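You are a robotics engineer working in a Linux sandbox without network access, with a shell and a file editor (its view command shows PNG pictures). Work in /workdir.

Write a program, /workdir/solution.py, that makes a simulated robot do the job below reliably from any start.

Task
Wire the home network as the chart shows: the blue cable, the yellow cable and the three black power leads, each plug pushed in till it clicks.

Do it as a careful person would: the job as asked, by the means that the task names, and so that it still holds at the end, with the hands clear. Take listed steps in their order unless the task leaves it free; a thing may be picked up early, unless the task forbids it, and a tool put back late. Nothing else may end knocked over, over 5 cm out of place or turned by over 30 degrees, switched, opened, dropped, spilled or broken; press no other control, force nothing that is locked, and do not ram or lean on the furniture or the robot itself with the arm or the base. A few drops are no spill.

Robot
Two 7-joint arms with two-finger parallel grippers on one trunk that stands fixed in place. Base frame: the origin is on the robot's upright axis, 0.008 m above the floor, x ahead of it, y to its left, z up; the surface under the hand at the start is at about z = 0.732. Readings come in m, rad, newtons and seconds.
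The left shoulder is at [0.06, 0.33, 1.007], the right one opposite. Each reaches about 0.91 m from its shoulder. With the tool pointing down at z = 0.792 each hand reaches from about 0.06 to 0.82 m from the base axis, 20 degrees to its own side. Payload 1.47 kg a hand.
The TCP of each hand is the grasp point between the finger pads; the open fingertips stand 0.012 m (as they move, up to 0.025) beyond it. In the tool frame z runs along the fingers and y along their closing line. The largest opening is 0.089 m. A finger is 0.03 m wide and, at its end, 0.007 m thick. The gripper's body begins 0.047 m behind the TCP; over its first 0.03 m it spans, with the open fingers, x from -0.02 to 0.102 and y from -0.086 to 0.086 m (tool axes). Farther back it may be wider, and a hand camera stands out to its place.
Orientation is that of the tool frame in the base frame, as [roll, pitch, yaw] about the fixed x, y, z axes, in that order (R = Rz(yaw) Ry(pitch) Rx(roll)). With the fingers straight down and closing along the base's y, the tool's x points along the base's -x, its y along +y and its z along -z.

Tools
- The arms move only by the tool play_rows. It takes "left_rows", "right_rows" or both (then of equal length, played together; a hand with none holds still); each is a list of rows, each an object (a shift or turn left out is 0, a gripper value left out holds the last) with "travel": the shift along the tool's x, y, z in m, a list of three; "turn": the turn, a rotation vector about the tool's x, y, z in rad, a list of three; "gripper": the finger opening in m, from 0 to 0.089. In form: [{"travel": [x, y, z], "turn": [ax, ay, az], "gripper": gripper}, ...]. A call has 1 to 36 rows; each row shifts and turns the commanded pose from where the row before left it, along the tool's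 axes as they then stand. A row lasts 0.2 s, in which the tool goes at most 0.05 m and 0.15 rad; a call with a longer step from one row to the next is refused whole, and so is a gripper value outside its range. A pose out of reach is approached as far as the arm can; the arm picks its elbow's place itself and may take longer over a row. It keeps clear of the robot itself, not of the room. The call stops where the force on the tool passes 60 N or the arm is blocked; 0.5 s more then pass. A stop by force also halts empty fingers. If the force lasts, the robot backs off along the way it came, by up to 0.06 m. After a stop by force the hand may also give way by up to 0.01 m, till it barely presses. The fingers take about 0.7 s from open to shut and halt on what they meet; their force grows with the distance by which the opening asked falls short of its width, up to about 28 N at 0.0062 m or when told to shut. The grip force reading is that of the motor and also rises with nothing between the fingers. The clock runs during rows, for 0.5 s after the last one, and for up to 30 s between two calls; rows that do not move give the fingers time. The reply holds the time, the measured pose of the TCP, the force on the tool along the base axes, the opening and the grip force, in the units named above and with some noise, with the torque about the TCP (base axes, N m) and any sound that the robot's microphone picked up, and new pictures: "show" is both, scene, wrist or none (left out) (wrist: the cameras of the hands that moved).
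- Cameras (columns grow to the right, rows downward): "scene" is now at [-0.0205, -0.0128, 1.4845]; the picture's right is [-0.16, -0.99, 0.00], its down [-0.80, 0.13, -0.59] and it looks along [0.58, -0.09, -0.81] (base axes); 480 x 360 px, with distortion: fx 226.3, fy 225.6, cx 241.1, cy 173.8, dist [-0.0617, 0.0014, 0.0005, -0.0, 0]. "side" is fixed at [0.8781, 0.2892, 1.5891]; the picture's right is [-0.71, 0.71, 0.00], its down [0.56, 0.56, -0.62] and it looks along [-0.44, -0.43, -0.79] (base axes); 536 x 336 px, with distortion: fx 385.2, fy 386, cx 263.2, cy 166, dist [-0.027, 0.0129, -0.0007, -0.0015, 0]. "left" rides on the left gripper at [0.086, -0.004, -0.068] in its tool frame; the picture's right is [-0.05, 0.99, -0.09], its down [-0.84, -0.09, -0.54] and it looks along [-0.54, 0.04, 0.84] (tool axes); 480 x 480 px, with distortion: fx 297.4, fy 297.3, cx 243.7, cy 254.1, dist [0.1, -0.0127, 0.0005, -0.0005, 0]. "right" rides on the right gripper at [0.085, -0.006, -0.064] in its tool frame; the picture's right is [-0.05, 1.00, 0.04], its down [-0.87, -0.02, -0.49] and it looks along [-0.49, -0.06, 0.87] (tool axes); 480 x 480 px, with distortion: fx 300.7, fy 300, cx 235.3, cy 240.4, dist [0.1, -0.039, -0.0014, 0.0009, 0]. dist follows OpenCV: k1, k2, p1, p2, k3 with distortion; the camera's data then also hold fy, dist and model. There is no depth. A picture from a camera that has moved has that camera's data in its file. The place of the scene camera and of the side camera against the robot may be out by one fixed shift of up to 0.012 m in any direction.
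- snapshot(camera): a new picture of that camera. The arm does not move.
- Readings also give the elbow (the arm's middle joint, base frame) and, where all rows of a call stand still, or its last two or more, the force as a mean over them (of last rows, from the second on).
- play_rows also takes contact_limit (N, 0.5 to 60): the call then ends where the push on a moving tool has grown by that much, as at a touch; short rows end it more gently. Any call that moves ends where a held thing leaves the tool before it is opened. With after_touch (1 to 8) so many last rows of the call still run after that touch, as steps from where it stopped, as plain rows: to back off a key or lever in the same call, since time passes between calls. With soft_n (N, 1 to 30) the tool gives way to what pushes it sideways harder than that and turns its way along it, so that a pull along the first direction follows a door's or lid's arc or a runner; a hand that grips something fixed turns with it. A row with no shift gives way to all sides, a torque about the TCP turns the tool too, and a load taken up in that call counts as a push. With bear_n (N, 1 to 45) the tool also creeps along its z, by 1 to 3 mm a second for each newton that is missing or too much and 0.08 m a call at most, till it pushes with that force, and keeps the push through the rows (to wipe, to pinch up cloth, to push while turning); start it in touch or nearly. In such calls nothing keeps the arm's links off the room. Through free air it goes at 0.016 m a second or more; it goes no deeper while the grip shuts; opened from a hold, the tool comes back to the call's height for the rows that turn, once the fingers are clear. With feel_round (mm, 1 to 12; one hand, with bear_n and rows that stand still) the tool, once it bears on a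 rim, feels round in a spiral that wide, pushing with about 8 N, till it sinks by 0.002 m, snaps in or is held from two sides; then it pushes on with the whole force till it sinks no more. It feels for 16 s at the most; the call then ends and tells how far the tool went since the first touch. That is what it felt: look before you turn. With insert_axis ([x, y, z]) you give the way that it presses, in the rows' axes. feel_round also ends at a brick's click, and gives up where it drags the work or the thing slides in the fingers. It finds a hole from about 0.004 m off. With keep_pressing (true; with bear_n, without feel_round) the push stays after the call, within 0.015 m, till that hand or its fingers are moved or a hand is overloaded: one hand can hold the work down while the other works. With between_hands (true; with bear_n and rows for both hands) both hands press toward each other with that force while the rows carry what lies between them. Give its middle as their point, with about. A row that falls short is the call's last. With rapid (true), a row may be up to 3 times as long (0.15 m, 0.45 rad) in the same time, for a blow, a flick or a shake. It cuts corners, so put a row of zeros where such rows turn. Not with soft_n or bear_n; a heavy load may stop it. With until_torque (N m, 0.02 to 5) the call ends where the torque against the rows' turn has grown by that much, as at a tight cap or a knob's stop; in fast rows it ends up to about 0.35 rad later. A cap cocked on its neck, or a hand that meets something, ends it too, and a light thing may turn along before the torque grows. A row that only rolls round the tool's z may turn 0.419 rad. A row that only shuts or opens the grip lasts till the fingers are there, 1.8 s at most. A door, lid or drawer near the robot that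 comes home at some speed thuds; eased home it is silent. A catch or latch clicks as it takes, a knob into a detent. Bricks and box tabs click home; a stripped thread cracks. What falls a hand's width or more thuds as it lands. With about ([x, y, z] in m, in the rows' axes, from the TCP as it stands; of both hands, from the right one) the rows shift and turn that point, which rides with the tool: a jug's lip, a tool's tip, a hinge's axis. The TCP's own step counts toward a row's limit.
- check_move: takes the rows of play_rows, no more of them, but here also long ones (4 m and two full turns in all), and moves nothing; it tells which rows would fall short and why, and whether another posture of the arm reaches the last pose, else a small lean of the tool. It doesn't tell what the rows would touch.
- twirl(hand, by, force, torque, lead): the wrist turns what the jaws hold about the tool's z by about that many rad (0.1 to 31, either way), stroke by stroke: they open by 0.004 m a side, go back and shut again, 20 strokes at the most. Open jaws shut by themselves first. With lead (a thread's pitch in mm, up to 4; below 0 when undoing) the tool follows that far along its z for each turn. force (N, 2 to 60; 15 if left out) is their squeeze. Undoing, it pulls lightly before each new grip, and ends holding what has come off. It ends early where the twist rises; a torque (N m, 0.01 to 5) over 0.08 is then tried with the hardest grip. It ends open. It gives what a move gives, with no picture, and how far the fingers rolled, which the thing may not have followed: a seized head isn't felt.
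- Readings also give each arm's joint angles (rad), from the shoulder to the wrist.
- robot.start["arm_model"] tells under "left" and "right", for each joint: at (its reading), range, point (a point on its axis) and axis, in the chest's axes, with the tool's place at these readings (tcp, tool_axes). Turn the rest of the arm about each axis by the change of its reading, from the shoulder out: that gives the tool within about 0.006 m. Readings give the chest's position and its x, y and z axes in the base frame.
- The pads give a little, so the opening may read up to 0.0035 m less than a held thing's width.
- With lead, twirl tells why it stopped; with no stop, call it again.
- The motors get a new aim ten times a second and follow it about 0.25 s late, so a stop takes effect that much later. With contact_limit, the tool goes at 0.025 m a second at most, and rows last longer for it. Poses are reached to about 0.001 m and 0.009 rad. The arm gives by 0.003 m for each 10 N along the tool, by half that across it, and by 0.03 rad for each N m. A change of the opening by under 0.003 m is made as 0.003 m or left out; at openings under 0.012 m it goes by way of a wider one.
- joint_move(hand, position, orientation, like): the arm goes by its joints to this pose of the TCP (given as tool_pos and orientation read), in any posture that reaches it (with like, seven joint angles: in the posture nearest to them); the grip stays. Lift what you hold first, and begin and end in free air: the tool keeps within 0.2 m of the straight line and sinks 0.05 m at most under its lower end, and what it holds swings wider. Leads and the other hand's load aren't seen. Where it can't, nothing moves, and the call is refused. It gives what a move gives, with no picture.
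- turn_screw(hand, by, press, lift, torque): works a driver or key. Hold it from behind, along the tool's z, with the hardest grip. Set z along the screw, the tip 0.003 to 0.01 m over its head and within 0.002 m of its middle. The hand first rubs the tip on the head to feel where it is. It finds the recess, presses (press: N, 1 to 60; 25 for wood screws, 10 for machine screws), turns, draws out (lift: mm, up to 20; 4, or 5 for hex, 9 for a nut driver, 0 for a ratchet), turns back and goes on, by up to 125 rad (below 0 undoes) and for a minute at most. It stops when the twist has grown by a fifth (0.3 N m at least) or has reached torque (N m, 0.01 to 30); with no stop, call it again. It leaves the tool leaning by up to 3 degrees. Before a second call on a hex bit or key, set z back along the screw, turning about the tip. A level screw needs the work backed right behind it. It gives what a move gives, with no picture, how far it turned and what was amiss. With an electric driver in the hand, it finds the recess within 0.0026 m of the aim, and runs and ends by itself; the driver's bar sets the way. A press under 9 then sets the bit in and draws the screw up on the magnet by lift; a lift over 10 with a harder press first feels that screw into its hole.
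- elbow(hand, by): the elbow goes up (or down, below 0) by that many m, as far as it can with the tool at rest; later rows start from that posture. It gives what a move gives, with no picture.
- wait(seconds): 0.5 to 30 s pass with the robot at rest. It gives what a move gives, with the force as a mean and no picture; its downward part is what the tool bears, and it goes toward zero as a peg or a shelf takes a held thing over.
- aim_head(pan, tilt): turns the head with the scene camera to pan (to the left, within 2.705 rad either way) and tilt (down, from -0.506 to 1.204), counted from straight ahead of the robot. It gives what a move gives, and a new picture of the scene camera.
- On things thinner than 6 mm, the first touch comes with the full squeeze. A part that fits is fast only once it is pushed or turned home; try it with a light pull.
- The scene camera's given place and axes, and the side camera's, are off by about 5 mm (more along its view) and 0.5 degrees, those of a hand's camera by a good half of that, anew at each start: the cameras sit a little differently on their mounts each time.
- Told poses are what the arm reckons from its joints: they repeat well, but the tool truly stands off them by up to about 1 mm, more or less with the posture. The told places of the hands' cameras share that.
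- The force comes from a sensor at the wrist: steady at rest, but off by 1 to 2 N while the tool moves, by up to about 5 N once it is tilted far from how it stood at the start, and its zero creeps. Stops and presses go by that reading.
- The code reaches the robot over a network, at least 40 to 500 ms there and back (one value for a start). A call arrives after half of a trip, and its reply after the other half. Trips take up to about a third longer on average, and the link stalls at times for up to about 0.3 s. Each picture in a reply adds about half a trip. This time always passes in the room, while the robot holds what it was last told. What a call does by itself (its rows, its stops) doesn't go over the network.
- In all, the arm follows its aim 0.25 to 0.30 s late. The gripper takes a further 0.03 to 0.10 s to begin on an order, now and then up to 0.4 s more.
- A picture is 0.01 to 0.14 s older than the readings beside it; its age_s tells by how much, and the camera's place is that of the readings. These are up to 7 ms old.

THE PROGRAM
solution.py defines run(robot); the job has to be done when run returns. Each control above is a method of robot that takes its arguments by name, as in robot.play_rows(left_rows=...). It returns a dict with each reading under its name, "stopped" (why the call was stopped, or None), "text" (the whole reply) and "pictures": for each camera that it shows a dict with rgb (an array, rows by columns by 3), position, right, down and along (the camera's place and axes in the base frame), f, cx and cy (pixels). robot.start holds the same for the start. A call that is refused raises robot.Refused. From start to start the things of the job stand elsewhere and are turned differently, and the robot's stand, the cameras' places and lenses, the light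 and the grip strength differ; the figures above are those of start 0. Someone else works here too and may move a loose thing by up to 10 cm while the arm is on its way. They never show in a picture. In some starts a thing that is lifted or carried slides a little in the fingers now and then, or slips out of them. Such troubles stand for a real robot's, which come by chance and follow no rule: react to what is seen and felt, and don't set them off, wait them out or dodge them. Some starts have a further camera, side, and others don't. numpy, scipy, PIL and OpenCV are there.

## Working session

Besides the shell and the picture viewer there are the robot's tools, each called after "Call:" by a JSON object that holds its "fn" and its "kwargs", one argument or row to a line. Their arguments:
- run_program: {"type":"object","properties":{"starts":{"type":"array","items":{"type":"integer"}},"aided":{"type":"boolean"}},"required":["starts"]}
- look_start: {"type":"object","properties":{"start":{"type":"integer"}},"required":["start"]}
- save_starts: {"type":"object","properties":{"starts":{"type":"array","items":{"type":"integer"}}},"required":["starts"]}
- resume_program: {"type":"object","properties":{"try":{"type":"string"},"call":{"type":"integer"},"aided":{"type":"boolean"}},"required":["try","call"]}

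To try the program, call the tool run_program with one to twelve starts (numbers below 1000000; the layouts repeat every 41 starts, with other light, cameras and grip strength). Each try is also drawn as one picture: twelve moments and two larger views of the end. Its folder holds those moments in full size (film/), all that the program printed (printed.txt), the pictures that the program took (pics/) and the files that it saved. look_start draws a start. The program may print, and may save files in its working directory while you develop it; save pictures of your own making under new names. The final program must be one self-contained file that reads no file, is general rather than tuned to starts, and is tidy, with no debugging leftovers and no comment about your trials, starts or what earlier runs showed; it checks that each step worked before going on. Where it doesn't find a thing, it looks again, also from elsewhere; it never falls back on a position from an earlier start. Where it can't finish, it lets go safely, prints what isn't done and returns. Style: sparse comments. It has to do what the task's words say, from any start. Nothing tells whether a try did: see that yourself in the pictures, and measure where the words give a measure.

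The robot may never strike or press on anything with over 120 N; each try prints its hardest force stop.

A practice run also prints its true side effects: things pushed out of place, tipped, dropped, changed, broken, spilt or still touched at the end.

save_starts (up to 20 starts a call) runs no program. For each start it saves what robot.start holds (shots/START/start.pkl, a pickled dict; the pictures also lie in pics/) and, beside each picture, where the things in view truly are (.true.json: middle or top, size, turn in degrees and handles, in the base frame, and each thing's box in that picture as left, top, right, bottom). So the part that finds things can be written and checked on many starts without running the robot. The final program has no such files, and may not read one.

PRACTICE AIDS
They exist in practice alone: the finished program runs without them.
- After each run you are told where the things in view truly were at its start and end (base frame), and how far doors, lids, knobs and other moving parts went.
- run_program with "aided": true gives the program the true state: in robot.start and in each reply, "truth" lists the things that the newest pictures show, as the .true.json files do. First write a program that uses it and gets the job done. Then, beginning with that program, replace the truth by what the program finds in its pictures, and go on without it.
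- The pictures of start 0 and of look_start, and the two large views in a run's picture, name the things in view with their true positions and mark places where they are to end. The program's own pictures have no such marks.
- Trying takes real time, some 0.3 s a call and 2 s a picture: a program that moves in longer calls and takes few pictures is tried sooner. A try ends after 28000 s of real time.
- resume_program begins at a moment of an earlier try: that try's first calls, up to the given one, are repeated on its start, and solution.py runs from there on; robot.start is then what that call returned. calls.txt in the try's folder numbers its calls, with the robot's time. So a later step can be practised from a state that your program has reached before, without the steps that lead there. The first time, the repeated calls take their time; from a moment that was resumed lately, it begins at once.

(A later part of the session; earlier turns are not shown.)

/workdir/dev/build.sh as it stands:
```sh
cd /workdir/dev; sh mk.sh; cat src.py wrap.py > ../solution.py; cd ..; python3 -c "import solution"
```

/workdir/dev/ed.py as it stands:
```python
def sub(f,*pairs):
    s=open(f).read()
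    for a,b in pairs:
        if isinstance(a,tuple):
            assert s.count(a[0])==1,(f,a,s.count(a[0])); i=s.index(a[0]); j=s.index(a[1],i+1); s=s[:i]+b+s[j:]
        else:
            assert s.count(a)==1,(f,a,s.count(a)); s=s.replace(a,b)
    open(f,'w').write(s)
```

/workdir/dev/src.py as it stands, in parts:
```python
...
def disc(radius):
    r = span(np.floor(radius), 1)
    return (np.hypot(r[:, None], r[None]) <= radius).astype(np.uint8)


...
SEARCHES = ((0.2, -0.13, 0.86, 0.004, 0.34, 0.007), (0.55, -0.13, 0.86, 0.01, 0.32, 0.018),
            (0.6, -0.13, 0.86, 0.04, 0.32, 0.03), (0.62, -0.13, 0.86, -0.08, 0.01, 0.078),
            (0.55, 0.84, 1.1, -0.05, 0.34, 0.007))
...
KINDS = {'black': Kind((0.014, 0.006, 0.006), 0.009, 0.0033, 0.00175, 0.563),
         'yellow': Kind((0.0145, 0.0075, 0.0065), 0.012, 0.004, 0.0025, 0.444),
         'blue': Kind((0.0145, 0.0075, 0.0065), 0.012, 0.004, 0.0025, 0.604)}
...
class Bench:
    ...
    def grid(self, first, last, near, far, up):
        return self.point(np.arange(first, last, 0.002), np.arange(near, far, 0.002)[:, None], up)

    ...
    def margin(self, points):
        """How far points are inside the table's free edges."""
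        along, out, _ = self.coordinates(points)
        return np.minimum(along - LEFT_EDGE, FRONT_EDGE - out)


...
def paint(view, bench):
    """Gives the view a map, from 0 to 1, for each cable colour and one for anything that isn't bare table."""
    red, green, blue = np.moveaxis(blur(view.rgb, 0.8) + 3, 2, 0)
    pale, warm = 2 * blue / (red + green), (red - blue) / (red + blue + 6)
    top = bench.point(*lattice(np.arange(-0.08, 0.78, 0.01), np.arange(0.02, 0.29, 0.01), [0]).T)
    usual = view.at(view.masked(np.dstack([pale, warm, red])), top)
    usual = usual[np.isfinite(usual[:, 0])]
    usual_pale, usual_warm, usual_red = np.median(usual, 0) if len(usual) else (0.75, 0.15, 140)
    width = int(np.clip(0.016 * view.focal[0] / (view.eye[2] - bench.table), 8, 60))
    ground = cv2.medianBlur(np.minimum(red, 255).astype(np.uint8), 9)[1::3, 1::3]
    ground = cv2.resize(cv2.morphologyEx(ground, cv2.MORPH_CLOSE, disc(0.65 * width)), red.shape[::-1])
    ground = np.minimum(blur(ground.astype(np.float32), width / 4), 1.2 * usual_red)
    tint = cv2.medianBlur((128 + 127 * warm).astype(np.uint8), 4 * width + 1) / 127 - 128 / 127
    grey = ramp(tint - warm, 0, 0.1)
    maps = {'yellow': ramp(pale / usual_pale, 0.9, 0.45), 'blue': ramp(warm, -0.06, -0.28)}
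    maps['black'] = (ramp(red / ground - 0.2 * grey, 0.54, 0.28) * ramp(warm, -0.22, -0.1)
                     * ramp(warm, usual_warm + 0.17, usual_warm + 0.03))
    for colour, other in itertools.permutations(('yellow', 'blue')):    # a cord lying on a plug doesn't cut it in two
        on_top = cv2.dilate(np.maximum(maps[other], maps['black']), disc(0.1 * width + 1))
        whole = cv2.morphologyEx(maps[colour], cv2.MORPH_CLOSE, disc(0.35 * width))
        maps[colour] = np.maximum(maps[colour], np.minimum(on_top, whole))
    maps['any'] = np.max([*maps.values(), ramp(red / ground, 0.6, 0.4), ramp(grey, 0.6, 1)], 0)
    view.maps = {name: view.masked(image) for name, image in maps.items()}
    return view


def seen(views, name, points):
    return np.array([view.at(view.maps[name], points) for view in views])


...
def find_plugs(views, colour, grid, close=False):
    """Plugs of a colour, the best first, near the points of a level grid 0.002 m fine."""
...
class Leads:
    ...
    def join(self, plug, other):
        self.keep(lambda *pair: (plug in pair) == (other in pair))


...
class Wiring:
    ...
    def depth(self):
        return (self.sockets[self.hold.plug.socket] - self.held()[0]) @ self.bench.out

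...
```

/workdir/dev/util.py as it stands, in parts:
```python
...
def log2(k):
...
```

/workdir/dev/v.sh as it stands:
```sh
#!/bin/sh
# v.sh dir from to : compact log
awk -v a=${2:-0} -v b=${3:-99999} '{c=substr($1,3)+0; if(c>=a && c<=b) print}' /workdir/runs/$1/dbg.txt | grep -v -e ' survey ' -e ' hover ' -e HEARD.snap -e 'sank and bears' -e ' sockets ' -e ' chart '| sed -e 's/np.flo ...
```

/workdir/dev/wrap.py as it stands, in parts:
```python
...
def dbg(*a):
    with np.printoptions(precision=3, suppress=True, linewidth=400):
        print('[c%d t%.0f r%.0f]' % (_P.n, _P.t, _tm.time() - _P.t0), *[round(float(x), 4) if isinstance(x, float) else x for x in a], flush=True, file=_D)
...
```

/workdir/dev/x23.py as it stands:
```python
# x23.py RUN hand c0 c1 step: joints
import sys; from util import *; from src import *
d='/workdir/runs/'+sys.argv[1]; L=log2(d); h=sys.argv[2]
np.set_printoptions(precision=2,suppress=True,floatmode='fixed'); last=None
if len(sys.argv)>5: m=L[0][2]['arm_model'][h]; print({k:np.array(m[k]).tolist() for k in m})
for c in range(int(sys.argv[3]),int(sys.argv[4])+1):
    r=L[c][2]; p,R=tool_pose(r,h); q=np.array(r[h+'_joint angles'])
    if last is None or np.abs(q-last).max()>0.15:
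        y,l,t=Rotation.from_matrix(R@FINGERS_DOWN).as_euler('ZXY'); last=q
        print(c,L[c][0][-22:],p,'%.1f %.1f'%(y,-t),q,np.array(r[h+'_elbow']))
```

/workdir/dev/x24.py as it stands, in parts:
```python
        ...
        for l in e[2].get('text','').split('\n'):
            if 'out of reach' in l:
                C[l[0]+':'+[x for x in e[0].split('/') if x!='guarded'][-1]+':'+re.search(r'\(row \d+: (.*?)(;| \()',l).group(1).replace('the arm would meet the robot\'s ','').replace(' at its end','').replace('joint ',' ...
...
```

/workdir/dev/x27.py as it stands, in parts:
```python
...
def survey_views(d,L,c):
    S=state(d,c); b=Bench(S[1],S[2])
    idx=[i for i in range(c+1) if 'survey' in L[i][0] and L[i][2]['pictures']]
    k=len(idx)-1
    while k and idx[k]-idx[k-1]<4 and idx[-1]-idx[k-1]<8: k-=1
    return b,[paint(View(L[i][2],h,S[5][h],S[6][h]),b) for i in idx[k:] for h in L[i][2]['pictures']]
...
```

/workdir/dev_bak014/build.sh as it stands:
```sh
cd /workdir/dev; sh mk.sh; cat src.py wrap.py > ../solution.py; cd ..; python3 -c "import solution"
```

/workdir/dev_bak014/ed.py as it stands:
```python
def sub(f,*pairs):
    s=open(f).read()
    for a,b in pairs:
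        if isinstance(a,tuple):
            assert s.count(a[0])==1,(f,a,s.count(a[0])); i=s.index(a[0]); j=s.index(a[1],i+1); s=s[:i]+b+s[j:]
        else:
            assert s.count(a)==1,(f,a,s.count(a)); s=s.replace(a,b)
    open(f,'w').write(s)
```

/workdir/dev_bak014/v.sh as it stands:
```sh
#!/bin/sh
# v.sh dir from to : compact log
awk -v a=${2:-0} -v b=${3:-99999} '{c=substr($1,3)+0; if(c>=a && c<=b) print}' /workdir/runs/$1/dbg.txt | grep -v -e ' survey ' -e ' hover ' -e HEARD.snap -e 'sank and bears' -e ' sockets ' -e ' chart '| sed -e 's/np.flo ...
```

View /workdir/v/a.png

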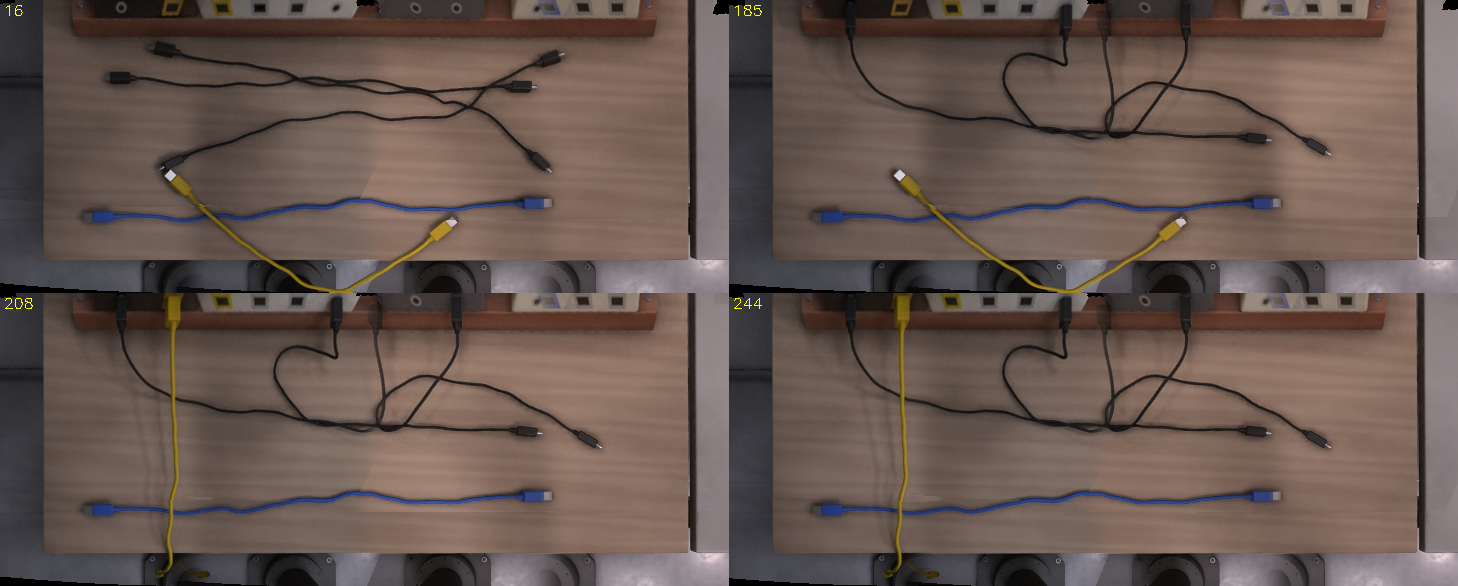

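```bash
cd /workdir/dev; sh v.sh 022_start129 210 222 | cut -c1-200; python3 x23.py 022_start129 left 209 220; sh v.sh 022_start112 116 135 | cut -c1-200; sh v.sh 022_start121 283 292; sed -i "s/if 'out of reach' in l:/if 'out of reach' in l and '(row' in l:/" x24.py; cat x24.py | head -12; python3 x24.py 022
```

```text
[c210 t516] JOINT_MOVE
[c210 t516] haul yellow [0.056 0.296 0.003] 0.5
[c214 t524] cord [0.061 0.301 0.014] 0.02 0.6241
[c216 t531] SHORT left : row 1 (row 1: the arm would meet the robot's body; short by 0.003 m and 0.0 rad)
[c218 t533] pinch 0.0 0.0391 [0.4 0.1 0.2]
209 survey/ease [0.40 0.30 1.10] 0.0 0.0 [-1.68  0.89  2.33  2.05 -0.61  1.76 -2.40] [0.07 0.54 1.22]
212 drag/look_closely/look [0.31 0.37 0.87] 0.0 -0.0 [-2.12  1.31  2.04  2.77 -1.01  1.52 -2.41] [-0.04  0.59  1.11]
213 drag/look_closely/look [0.32 0.23 0.87] 0.0 -0.0 [-1.67  1.07  2.05  2.73 -0.90  1.30 -2.02] [0.08 0.58 1.17]
214 drag/look_closely/look [0.35 0.31 0.85] 0.0 -0.2 [-1.66  1.04  1.83  2.54 -0.88  1.42 -2.26] [0.09 0.58 1.17]
215 gged_step/haul_up/drag [0.25 0.29 0.81] -3.1 0.0 [-2.71  0.84  2.76  3.15 -0.39  0.83  0.45] [-0.10  0.42  1.24]
220 haul_up/drag/withdraw [0.25 0.29 0.85] -3.1 -0.0 [-2.61  1.01  2.69  3.09 -0.44  1.05  0.52] [-0.12  0.46  1.20]
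[c116 t283] JOINT_MOVE
[c116 t283] FETCH right a4(127,180,7,85 m0.72) socket 8 tries 1 
[c120 t291] inspect a4(126,180,6,89 m0.74 e -1.1 -0.5 0.0 1 t90) raw 4.8 [-0.075 -0.03 ]
[c122 t295] elbow right 0.0801 0.0801 [-1.443 1.222 1.78 1.525 -1.225 1.787 -3.056]
[c122 t295] grasp [ 0.063 -0.35 -0. ] cost 0.94 ready 0 blocked 0.000 width 0.028
[c123 t301] SHORT right : row 26 (row 26: the arm is stretched; short by 0.016 m and 0.0 rad)
[c123 t301] pick short inf spare -1.0000 [-0.3 0.4 -0.1] 0.0
[c125 t303] SHORT right : row 1 (row 1: the arm is stretched; short by 0.008 m and 0.0 rad)
[c131 t316] JOINT_MOVE
[c131 t316] FETCH left a4(126,181,7,85 m0.74) socket 8 tries 2 
[c135 t324] inspect a4(126,180,6,87 m0.71 e -1.0 -0.2 0.0 0 t90) raw 5.0 [-0.135 0. ]
[c135 t324] grasp [3.168 0.35 0. ] cost 1.20 ready 0 blocked 0.000 width 0.028
[c283 t664] JOINT_MOVE
[c283 t664] FETCH left l7(410,214,7,-103 m0.94) socket 2 tries 1 
[c287 t673] SHORT left : row 3 (row 3: the arm is stretched; short by 0.028 m and 0.052 rad)
[c288 t674] SHORT left : row 1 (row 1: the arm is stretched; short by 0.011 m and 0.017 rad)
[c289 t674] inspect l7(411,215,8,-103 m0.83 e -2.0 0.8 2.0 -2 t90) raw 8.2 [0.225 0.16 ]
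[c290 t676] elbow left 0.1428 0.1428 [ 0.616 1.272 0.675 0.396 -0.499 1.665 -2.241]
[c290 t676] grasp [2.941 0.32 0. ] cost 1.05 ready 0 blocked 0.007 width 0.029
[c291 t680] SHORT left : row 21 (row 21: the arm is stretched; short by 0.001 m and 0.122 rad)
[c291 t680] pick short inf spare -1.0000 [ 0.2 0. -0.2] 0.0
import sys,re,collections; from util import *
for d in sorted(sum([glob.glob('/workdir/runs/%s_*'%a) for a in sys.argv[1:]],[])):
    L=log2(d); C=collections.Counter(); z={h:[] for h in('left','right')}
    for e in L:
        for l in e[2].get('text','').split('\n'):
            if 'out of reach' in l and '(row' in l:
                C[l[0]+':'+[x for x in e[0].split('/') if x!='guarded'][-1]+':'+re.search(r'\(row \d+: (.*?)(;| \()',l).group(1).replace('the arm would meet the robot\'s ','').replace(' at its end','').replace('joint ','j').replace(', ','')]+=1
        if 'survey' in e[0] and e[2]['pictures']:
            for h in z: z[h].append(e[2][h+'_joint angles'][1])
    print(d[14:],'jm',sum(e[1]=='joint_move' for e in L[5:]),[np.round(np.percentile(z[h],[10,50,90]),1).tolist() for h in z],dict(C))
022_start101 jm 24 [[0.2, 0.7, 1.0], [-0.6, 0.9, 1.5]] {}
022_start108 jm 4 [[-0.2, 0.6, 0.6], [-0.1, 0.6, 0.9]] {'l:insert:j37': 1, 'l:bear:j37': 1, 'l:look:j37': 4, 'r:bear:j137': 1, 'r:withdraw:j137': 1, 'r:look:j137': 4}
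022_start110 jm 13 [[0.1, 0.5, 0.8], [0.5, 0.9, 1.2]] {}
022_start112 jm 18 [[-0.0, 0.6, 0.8], [0.5, 1.1, 1.2]] {'r:reach_round:the arm is stretched': 1, 'r:withdraw:the arm is stretched': 1}
022_start117 jm 22 [[-0.2, 0.8, 1.2], [0.3, 0.4, 0.6]] {}
022_start118 jm 13 [[0.1, 0.6, 0.8], [0.5, 1.3, 1.4]] {}
022_start120 jm 28 [[0.0, 0.5, 0.8], [-0.4, 0.8, 1.2]] {}
022_start121 jm 30 [[0.1, 0.5, 0.8], [0.5, 1.2, 1.3]] {'l:look:the arm is stretched': 2, 'l:reach_round:the arm is stretched': 1, 'l:withdraw:the arm is stretched': 1}
022_start129 jm 38 [[0.4, 0.8, 1.2], [0.4, 0.8, 1.1]] {'l:drag:body': 6}
022_start130 jm 16 [[0.4, 0.9, 1.2], [0.5, 0.7, 0.9]] {}
022_start83 jm 34 [[0.5, 0.8, 1.1], [0.9, 1.5, 1.7]] {'r:park:j7': 13}
022_start84 jm 6 [[0.3, 0.7, 1.0], [-0.3, 0.8, 1.0]] {'r:look:the arm is stretched': 2}
```

```bash
cd /workdir/dev; grep -E 'SHORT|elbow|JOINT' ../runs/022_start108/dbg.txt | sed -E 's/hand out of reach, approached as far as the arm can//; s/\(1 is at the shoulder\)//' | cut -c1-130 | head -30; python3 x23.py 022_start108 left 180 204; python3 x23.py 022_start108 right 286 308
```

```text
[c1 t4 r6] JOINT_MOVE
[c2 t9 r8] JOINT_MOVE
[c33 t80 r77] elbow left 0.1201 0.0981 [ 0.086  1.101  0.538  0.757 -0.412  1.576 -2.775]
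[c52 t121 r130] elbow right 0.0542 0.0159 [-0.457  0.787  0.496  1.344 -0.346  1.318 -2.988]
[c71 t161 r180] elbow left -0.0398 0.003 [-0.812  0.85   1.4    2.026 -0.764  1.29  -2.267]
[c142 t377 r523] elbow left 0.0572 0.0171 [ 0.035  0.777  0.215  1.257 -0.126  1.342 -2.971]
[c161 t432 r619] JOINT_MOVE
[c166 t441 r626] elbow left 0.056 0.0101 [-0.771  0.827  1.07   1.646 -0.689  1.358 -2.752]
[c198 t538 r778] SHORT left : row 1 (row 1: joint 3, 7 at its end ; short by 0.004 m and 0.035 rad)
[c203 t550 r798] SHORT left : row 16 (row 16: joint 3, 7 at its end ; short by 0.0 m and 0.0 rad)
[c208 t560 r806] SHORT left : row 2 (row 2: joint 3, 7 at its end ; short by 0.03 m and 0.035 rad)
[c209 t563 r808] SHORT left : row 3 (row 3: joint 3, 7 at its end ; short by 0.01 m and 0.017 rad)
[c215 t574 r818] SHORT left : row 5 (row 5: joint 3, 7 at its end ; short by 0.042 m and 0.017 rad)
[c216 t574 r819] SHORT left : row 1 (row 1: joint 3, 7 at its end ; short by 0.011 m and 0.017 rad)
[c220 t578 r823] JOINT_MOVE
[c225 t588 r831] elbow left 0.0581 0.027 [ 0.428  0.831  0.442  1.232 -0.19   1.311 -2.393]
[c307 t840 r1183] SHORT right : row 20 (row 20: joint 1, 3, 7 at its end ; short by 0.0 m and 0.017 rad)
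[c311 t847 r1190] SHORT right : row 1 (row 1: joint 1, 3, 7 at its end ; short by 0.022 m and 0.035 rad)
[c313 t851 r1193] SHORT right : row 2 (row 2: joint 1, 3, 7 at its end ; short by 0.03 m and 0.035 rad)
[c315 t858 r1197] SHORT right : row 2 (row 2: joint 1, 3, 7 at its end ; short by 0.01 m and 0.017 rad)
[c320 t864 r1204] SHORT right : row 4 (row 4: joint 1, 3, 7 at its end ; short by 0.022 m and 0.017 rad)
[c322 t867 r1206] SHORT right : row 1 (row 1: joint 1, 3, 7 at its end ; short by 0.009 m and 0.017 rad)
[c325 t870 r1209] JOINT_MOVE
[c345 t913 r1253] JOINT_MOVE
180 insert/press_home/bear [0.67 0.29 0.79] -0.1 0.0 [-0.62  0.92  0.92  1.58 -0.83  1.03 -2.69] [0.29 0.44 1.16]
184 survey/look [0.50 0.30 0.92] -0.1 -0.1 [-1.24  0.41  1.44  2.04 -0.41  1.23 -2.83] [0.15 0.43 1.27]
185 survey/look [0.49 0.10 0.92] -0.1 -0.1 [-0.61  0.50  1.25  1.88 -0.42  1.26 -2.43] [0.22 0.38 1.26]
186 survey/look [0.56 0.10 0.92] -0.1 0.0 [-0.50  0.56  1.13  1.79 -0.58  1.12 -2.39] [0.24 0.37 1.24]
187 survey/look [0.58 0.29 0.92] -0.1 0.1 [-1.05  0.46  1.26  1.96 -0.52  1.04 -2.79] [0.18 0.43 1.26]
189 pect/look_closely/look [0.46 0.36 0.86] -0.1 -0.0 [-1.64  0.48  1.63  2.37 -0.61  0.95 -2.81] [0.10 0.47 1.27]
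190 pect/look_closely/look [0.45 0.22 0.86] -0.1 -0.1 [-1.27  0.38  1.58  2.36 -0.47  0.91 -2.58] [0.14 0.42 1.28]
191 pect/look_closely/look [0.54 0.28 0.84] -0.1 -0.2 [-0.81  0.66  1.08  1.87 -0.57  1.23 -2.71] [0.23 0.44 1.22]
192 fetch/pick/reach_round [0.45 0.28 0.80] 1.3 0.0 [-1.73 -0.21  1.90  2.52  0.29  0.57 -1.93] [0.12 0.26 1.29]
193 ck/reach_round/guarded [0.45 0.28 0.77] 1.3 0.0 [-1.90 -0.30  2.10  2.52  0.47  0.51 -2.05] [0.14 0.24 1.28]
197 o_socket/carry/guarded [0.65 0.23 0.79] -0.1 0.1 [-2.90 -0.60  3.06  1.74  0.05  0.74 -3.07] [0.26 0.28 1.22]
286 insert/press_home/bear [ 0.63 -0.27  0.79] -0.1 0.0 [-0.69  0.81  0.95  1.80 -0.83  0.95 -2.43] [ 0.27 -0.44  1.19]
291 survey/look [ 0.46 -0.39  0.92] -0.1 -0.1 [-1.74  0.48  1.72  2.20 -0.49  1.23 -2.82] [ 0.09 -0.47  1.27]
292 survey/look [ 0.47 -0.19  0.91] -0.1 -0.2 [-1.07  0.36  1.47  2.10 -0.32  1.16 -2.50] [ 0.16 -0.40  1.28]
293 survey/look [ 0.55 -0.20  0.91] -0.1 0.0 [-0.89  0.42  1.26  2.02 -0.50  1.01 -2.45] [ 0.18 -0.40  1.27]
294 survey/look [ 0.53 -0.40  0.91] -0.1 0.0 [-1.52  0.39  1.47  2.13 -0.48  0.97 -2.86] [ 0.12 -0.44  1.28]
296 pect/look_closely/look [ 0.46 -0.47  0.85] -0.1 -0.0 [-1.74  0.55  1.48  2.29 -0.68  0.98 -2.88] [ 0.09 -0.49  1.25]
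297 pect/look_closely/look [ 0.47 -0.33  0.85] -0.1 -0.0 [-1.46  0.47  1.51  2.33 -0.60  0.93 -2.60] [ 0.13 -0.46  1.27]
298 pect/look_closely/look [ 0.55 -0.40  0.83] -0.1 -0.2 [-1.03  0.74  1.08  1.82 -0.66  1.26 -2.76] [ 0.21 -0.49  1.21]
299 fetch/pick/reach_round [ 0.46 -0.38  0.80] -1.5 0.0 [-2.01 -0.23  1.93  2.50  0.31  0.58 -2.01] [ 0.14 -0.27  1.29]
300 ck/reach_round/guarded [ 0.46 -0.38  0.77] -1.5 0.0 [-2.19 -0.33  2.13  2.49  0.50  0.52 -2.15] [ 0.17 -0.26  1.27]
304 o_socket/carry/guarded [ 0.61 -0.32  0.79] -0.1 0.1 [-3.04 -0.46  3.06  1.98  0.04  0.65 -3.06] [ 0.24 -0.32  1.24]
```

```bash
cd /workdir/dev; cat > x30.py <<'E'
import sys,re,glob,numpy as np,collections
for run in sys.argv[1:]:
    D=collections.defaultdict(list)
    for f in glob.glob('/workdir/runs/%s_*/dbg.txt'%run):
        for l in open(f):
            m=re.search(r'push (\w+) depth.*F \[(.*?)\]',l)
            if m: D[m.group(1)].append(list(map(float,m.group(2).split())))
    for k in ('14','F12','R9','B17','B22','B26','R12','B31'):
        if D[k]: a=np.array(D[k]); print(run,k,len(a),a.mean(0).round(1),a.std(0).round(1))
E
python3 x30.py 021 022
cat > x31.py <<'E'
# detection regression: weakest true / strongest false per survey
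import sys,importlib; from x27 import *
import src
from multiprocessing import Pool
CASES=[('022_start121',74),('022_start121',148),('022_start121',126),('022_start121',450),('021_start121',92),('021_start120',218),('021_start120',28),('021_start112',28),('022_start129',28),('022_start117',178),('022_start117',261),('022_start117',412),('022_start130',28),('022_start130',303),('022_start101',28),('022_start101',200),('022_start83',28),('022_start108',243),('022_start120',375),('022_start112',116)]
def one(a):
    run,c=a; d='/workdir/runs/'+run; L=log2(d); b,V=survey_views(d,L,c); o=''
    last=max(i for i in range(c+1) if 'survey' in L[i][0] and L[i][2]['pictures'])
    T=[t for i in range(last-5,last+1) for t in L[i][2].get('truth') or [] if 'plug' in t['name']]
    for col in KINDS:
        P=[np.array(t['centre']) for t in T if col in t['name']]
        F=find_plugs(V,col,b.grid(*SEARCHES[0][1:]))
        ok=[any(np.linalg.norm(p-f.place)<0.009 for p in P) for f in F]
        tr=[f.match for f,k in zip(F,ok) if k]; fa=[f.match for f,k in zip(F,ok) if not k and b.margin(f.place)>0]
        o+=' | %d %2d/%2d'%(len(tr),100*min(tr+[.99]),100*max(fa+[0]))
    return run[-8:]+':%3d'%c+o
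if __name__=='__main__':
    print('\n'.join(Pool(2).map(one,CASES)))
E
python3 x31.py > /tmp/a.txt
cp p4_plugs.py /tmp/p4_bak.py
cat > /tmp/e.py <<'E'
from ed import sub
sub('p4_plugs.py',
(("""    for colour, other in itertools.permutations(('yellow', 'blue')):""","""    maps['any'] = np.max("""),
"""    maps = {colour: uncovered(maps, colour, width) for colour in KINDS}
"""),
("""def seen(views, name, points):""",
'''def uncovered(maps, colour, width):
    """A colour's map, in which the colour may go on a little way under the other cables."""
    on_top = cv2.dilate(np.max([maps[other] for other in maps if other != colour], 0), disc(0.1 * width + 1))
    return np.maximum(maps[colour], 0.6 * np.minimum(on_top, cv2.dilate(maps[colour], disc(0.35 * width))))


def seen(views, name, points):'''))
E
PYTHONPATH=. python3 /tmp/e.py; sh build.sh; python3 x31.py > /tmp/b.txt; paste /tmp/a.txt <(cut -c13- /tmp/b.txt)
```

```text
021 14 97 [0.  0.2 0.3] [0.7 1.3 1.1]
021 F12 28 [-0.3  0.6  0.1] [0.6 0.5 0.6]
021 R9 51 [-0.6  8.8  3.5] [2.6 1.1 1.3]
021 B17 36 [-1.1 16.4  6.9] [4.6 1.7 1.8]
021 B22 32 [-1.7 20.5  8.2] [6.  2.1 2.2]
022 14 120 [-0.1  0.1  0.3] [0.8 2.3 1.6]
022 F12 39 [ 0.   3.4 -0.8] [2.1 4.  2.1]
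022 R9 90 [0.2 9.1 3.5] [2.6 1.  1.9]
022 B17 79 [ 0.3 17.   6. ] [4.4 0.9 1.5]
022 B22 62 [ 0.2 22.2  6.2] [5.  1.2 1.5]
022 B26 14 [ 1.5 26.3  5.9] [4.8 0.6 1.1]
022 R12 1 [-1. 14. -3.] [0. 0. 0.]
022 B31 1 [ 2. 31.  3.] [0. 0. 0.]
start121: 74 | 5 71/29 | 2 88/ 0 | 2 90/34	 | 6 31/29 | 2 82/ 0 | 2 60/28
start121:148 | 4 73/40 | 2 70/ 0 | 2 90/35	 | 5 32/40 | 2 58/ 0 | 2 60/28
start121:126 | 5 62/28 | 2 72/ 0 | 2 89/30	 | 6 31/28 | 2 57/ 0 | 2 61/28
start121:450 | 0 99/33 | 0 99/ 0 | 0 99/ 0	 | 0 99/31 | 0 99/ 0 | 0 99/21
start121: 92 | 6 71/21 | 2 47/ 0 | 2 89/ 0	 | 6 71/32 | 2 35/ 0 | 2 52/22
start120:218 | 2 76/25 | 1 76/31 | 2 87/27	 | 2 73/25 | 1 49/26 | 2 53/24
start120: 28 | 6 76/27 | 2 80/ 0 | 2 80/30	 | 6 76/27 | 2 69/ 0 | 2 51/ 0
start112: 28 | 6 72/21 | 2 59/ 0 | 2 76/ 0	 | 6 64/22 | 2 57/ 0 | 2 63/22
start129: 28 | 6 74/23 | 2 93/20 | 2 89/33	 | 6 72/23 | 2 88/ 0 | 2 69/26
start117:178 | 3 70/39 | 1 66/ 0 | 2 87/ 0	 | 3 64/39 | 1 65/ 0 | 2 52/23
start117:261 | 2 88/41 | 1 65/21 | 2 86/36	 | 2 88/41 | 1 50/23 | 2 59/29
start117:412 | 0 99/32 | 0 99/ 0 | 1 73/ 0	 | 0 99/32 | 0 99/26 | 1 41/20
start130: 28 | 6 69/31 | 2 85/23 | 2 95/ 0	 | 6 69/39 | 2 80/23 | 2 46/26
start130:303 | 0 99/25 | 0 99/ 0 | 1 67/23	 | 0 99/26 | 0 99/ 0 | 1 44/22
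start101: 28 | 6 82/31 | 2 84/ 0 | 2 89/ 0	 | 6 82/31 | 2 83/ 0 | 2 59/23
start101:200 | 2 81/36 | 0 99/28 | 2 89/25	 | 2 81/36 | 0 99/28 | 2 58/25
_start83: 28 | 6 51/44 | 2 86/34 | 1 88/ 0	 | 6 51/44 | 2 85/34 | 1 65/28
start108:243 | 2 80/33 | 0 99/ 0 | 2 80/ 0	 | 2 79/33 | 0 99/ 0 | 2 56/ 0
start120:375 | 1 86/24 | 0 99/20 | 1 86/ 0	 | 1 86/35 | 0 99/20 | 1 60/30
start112:116 | 4 72/21 | 2 56/ 0 | 2 78/ 0	 | 4 64/27 | 2 55/ 0 | 2 62/24
```

```bash
cd /workdir/dev; diff /tmp/p4_bak.py p4_plugs.py; cp p4_plugs.py /tmp/p4_exp.py; cp /tmp/p4_bak.py p4_plugs.py; sh build.sh; wc -l p*_*.py
```

```text
106,109c106
<     for colour, other in itertools.permutations(('yellow', 'blue')):    # a cord lying on a plug doesn't cut it in two
<         on_top = cv2.dilate(np.maximum(maps[other], maps['black']), disc(0.1 * width + 1))
<         whole = cv2.morphologyEx(maps[colour], cv2.MORPH_CLOSE, disc(0.35 * width))
<         maps[colour] = np.maximum(maps[colour], np.minimum(on_top, whole))
---
>     maps = {colour: uncovered(maps, colour, width) for colour in KINDS}
112a110,115
> 
> 
> def uncovered(maps, colour, width):
>     """A colour's map, in which the colour may go on a little way under the other cables."""
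>     on_top = cv2.dilate(np.max([maps[other] for other in maps if other != colour], 0), disc(0.1 * width + 1))
>     return np.maximum(maps[colour], 0.6 * np.minimum(on_top, cv2.dilate(maps[colour], disc(0.35 * width))))
  207 p1_cam.py
  100 p2_row.py
   56 p3_chart.py
  298 p4_plugs.py
  152 p5_arms.py
  162 p6_plan.py
  682 p7_job.py
 1657 total
```

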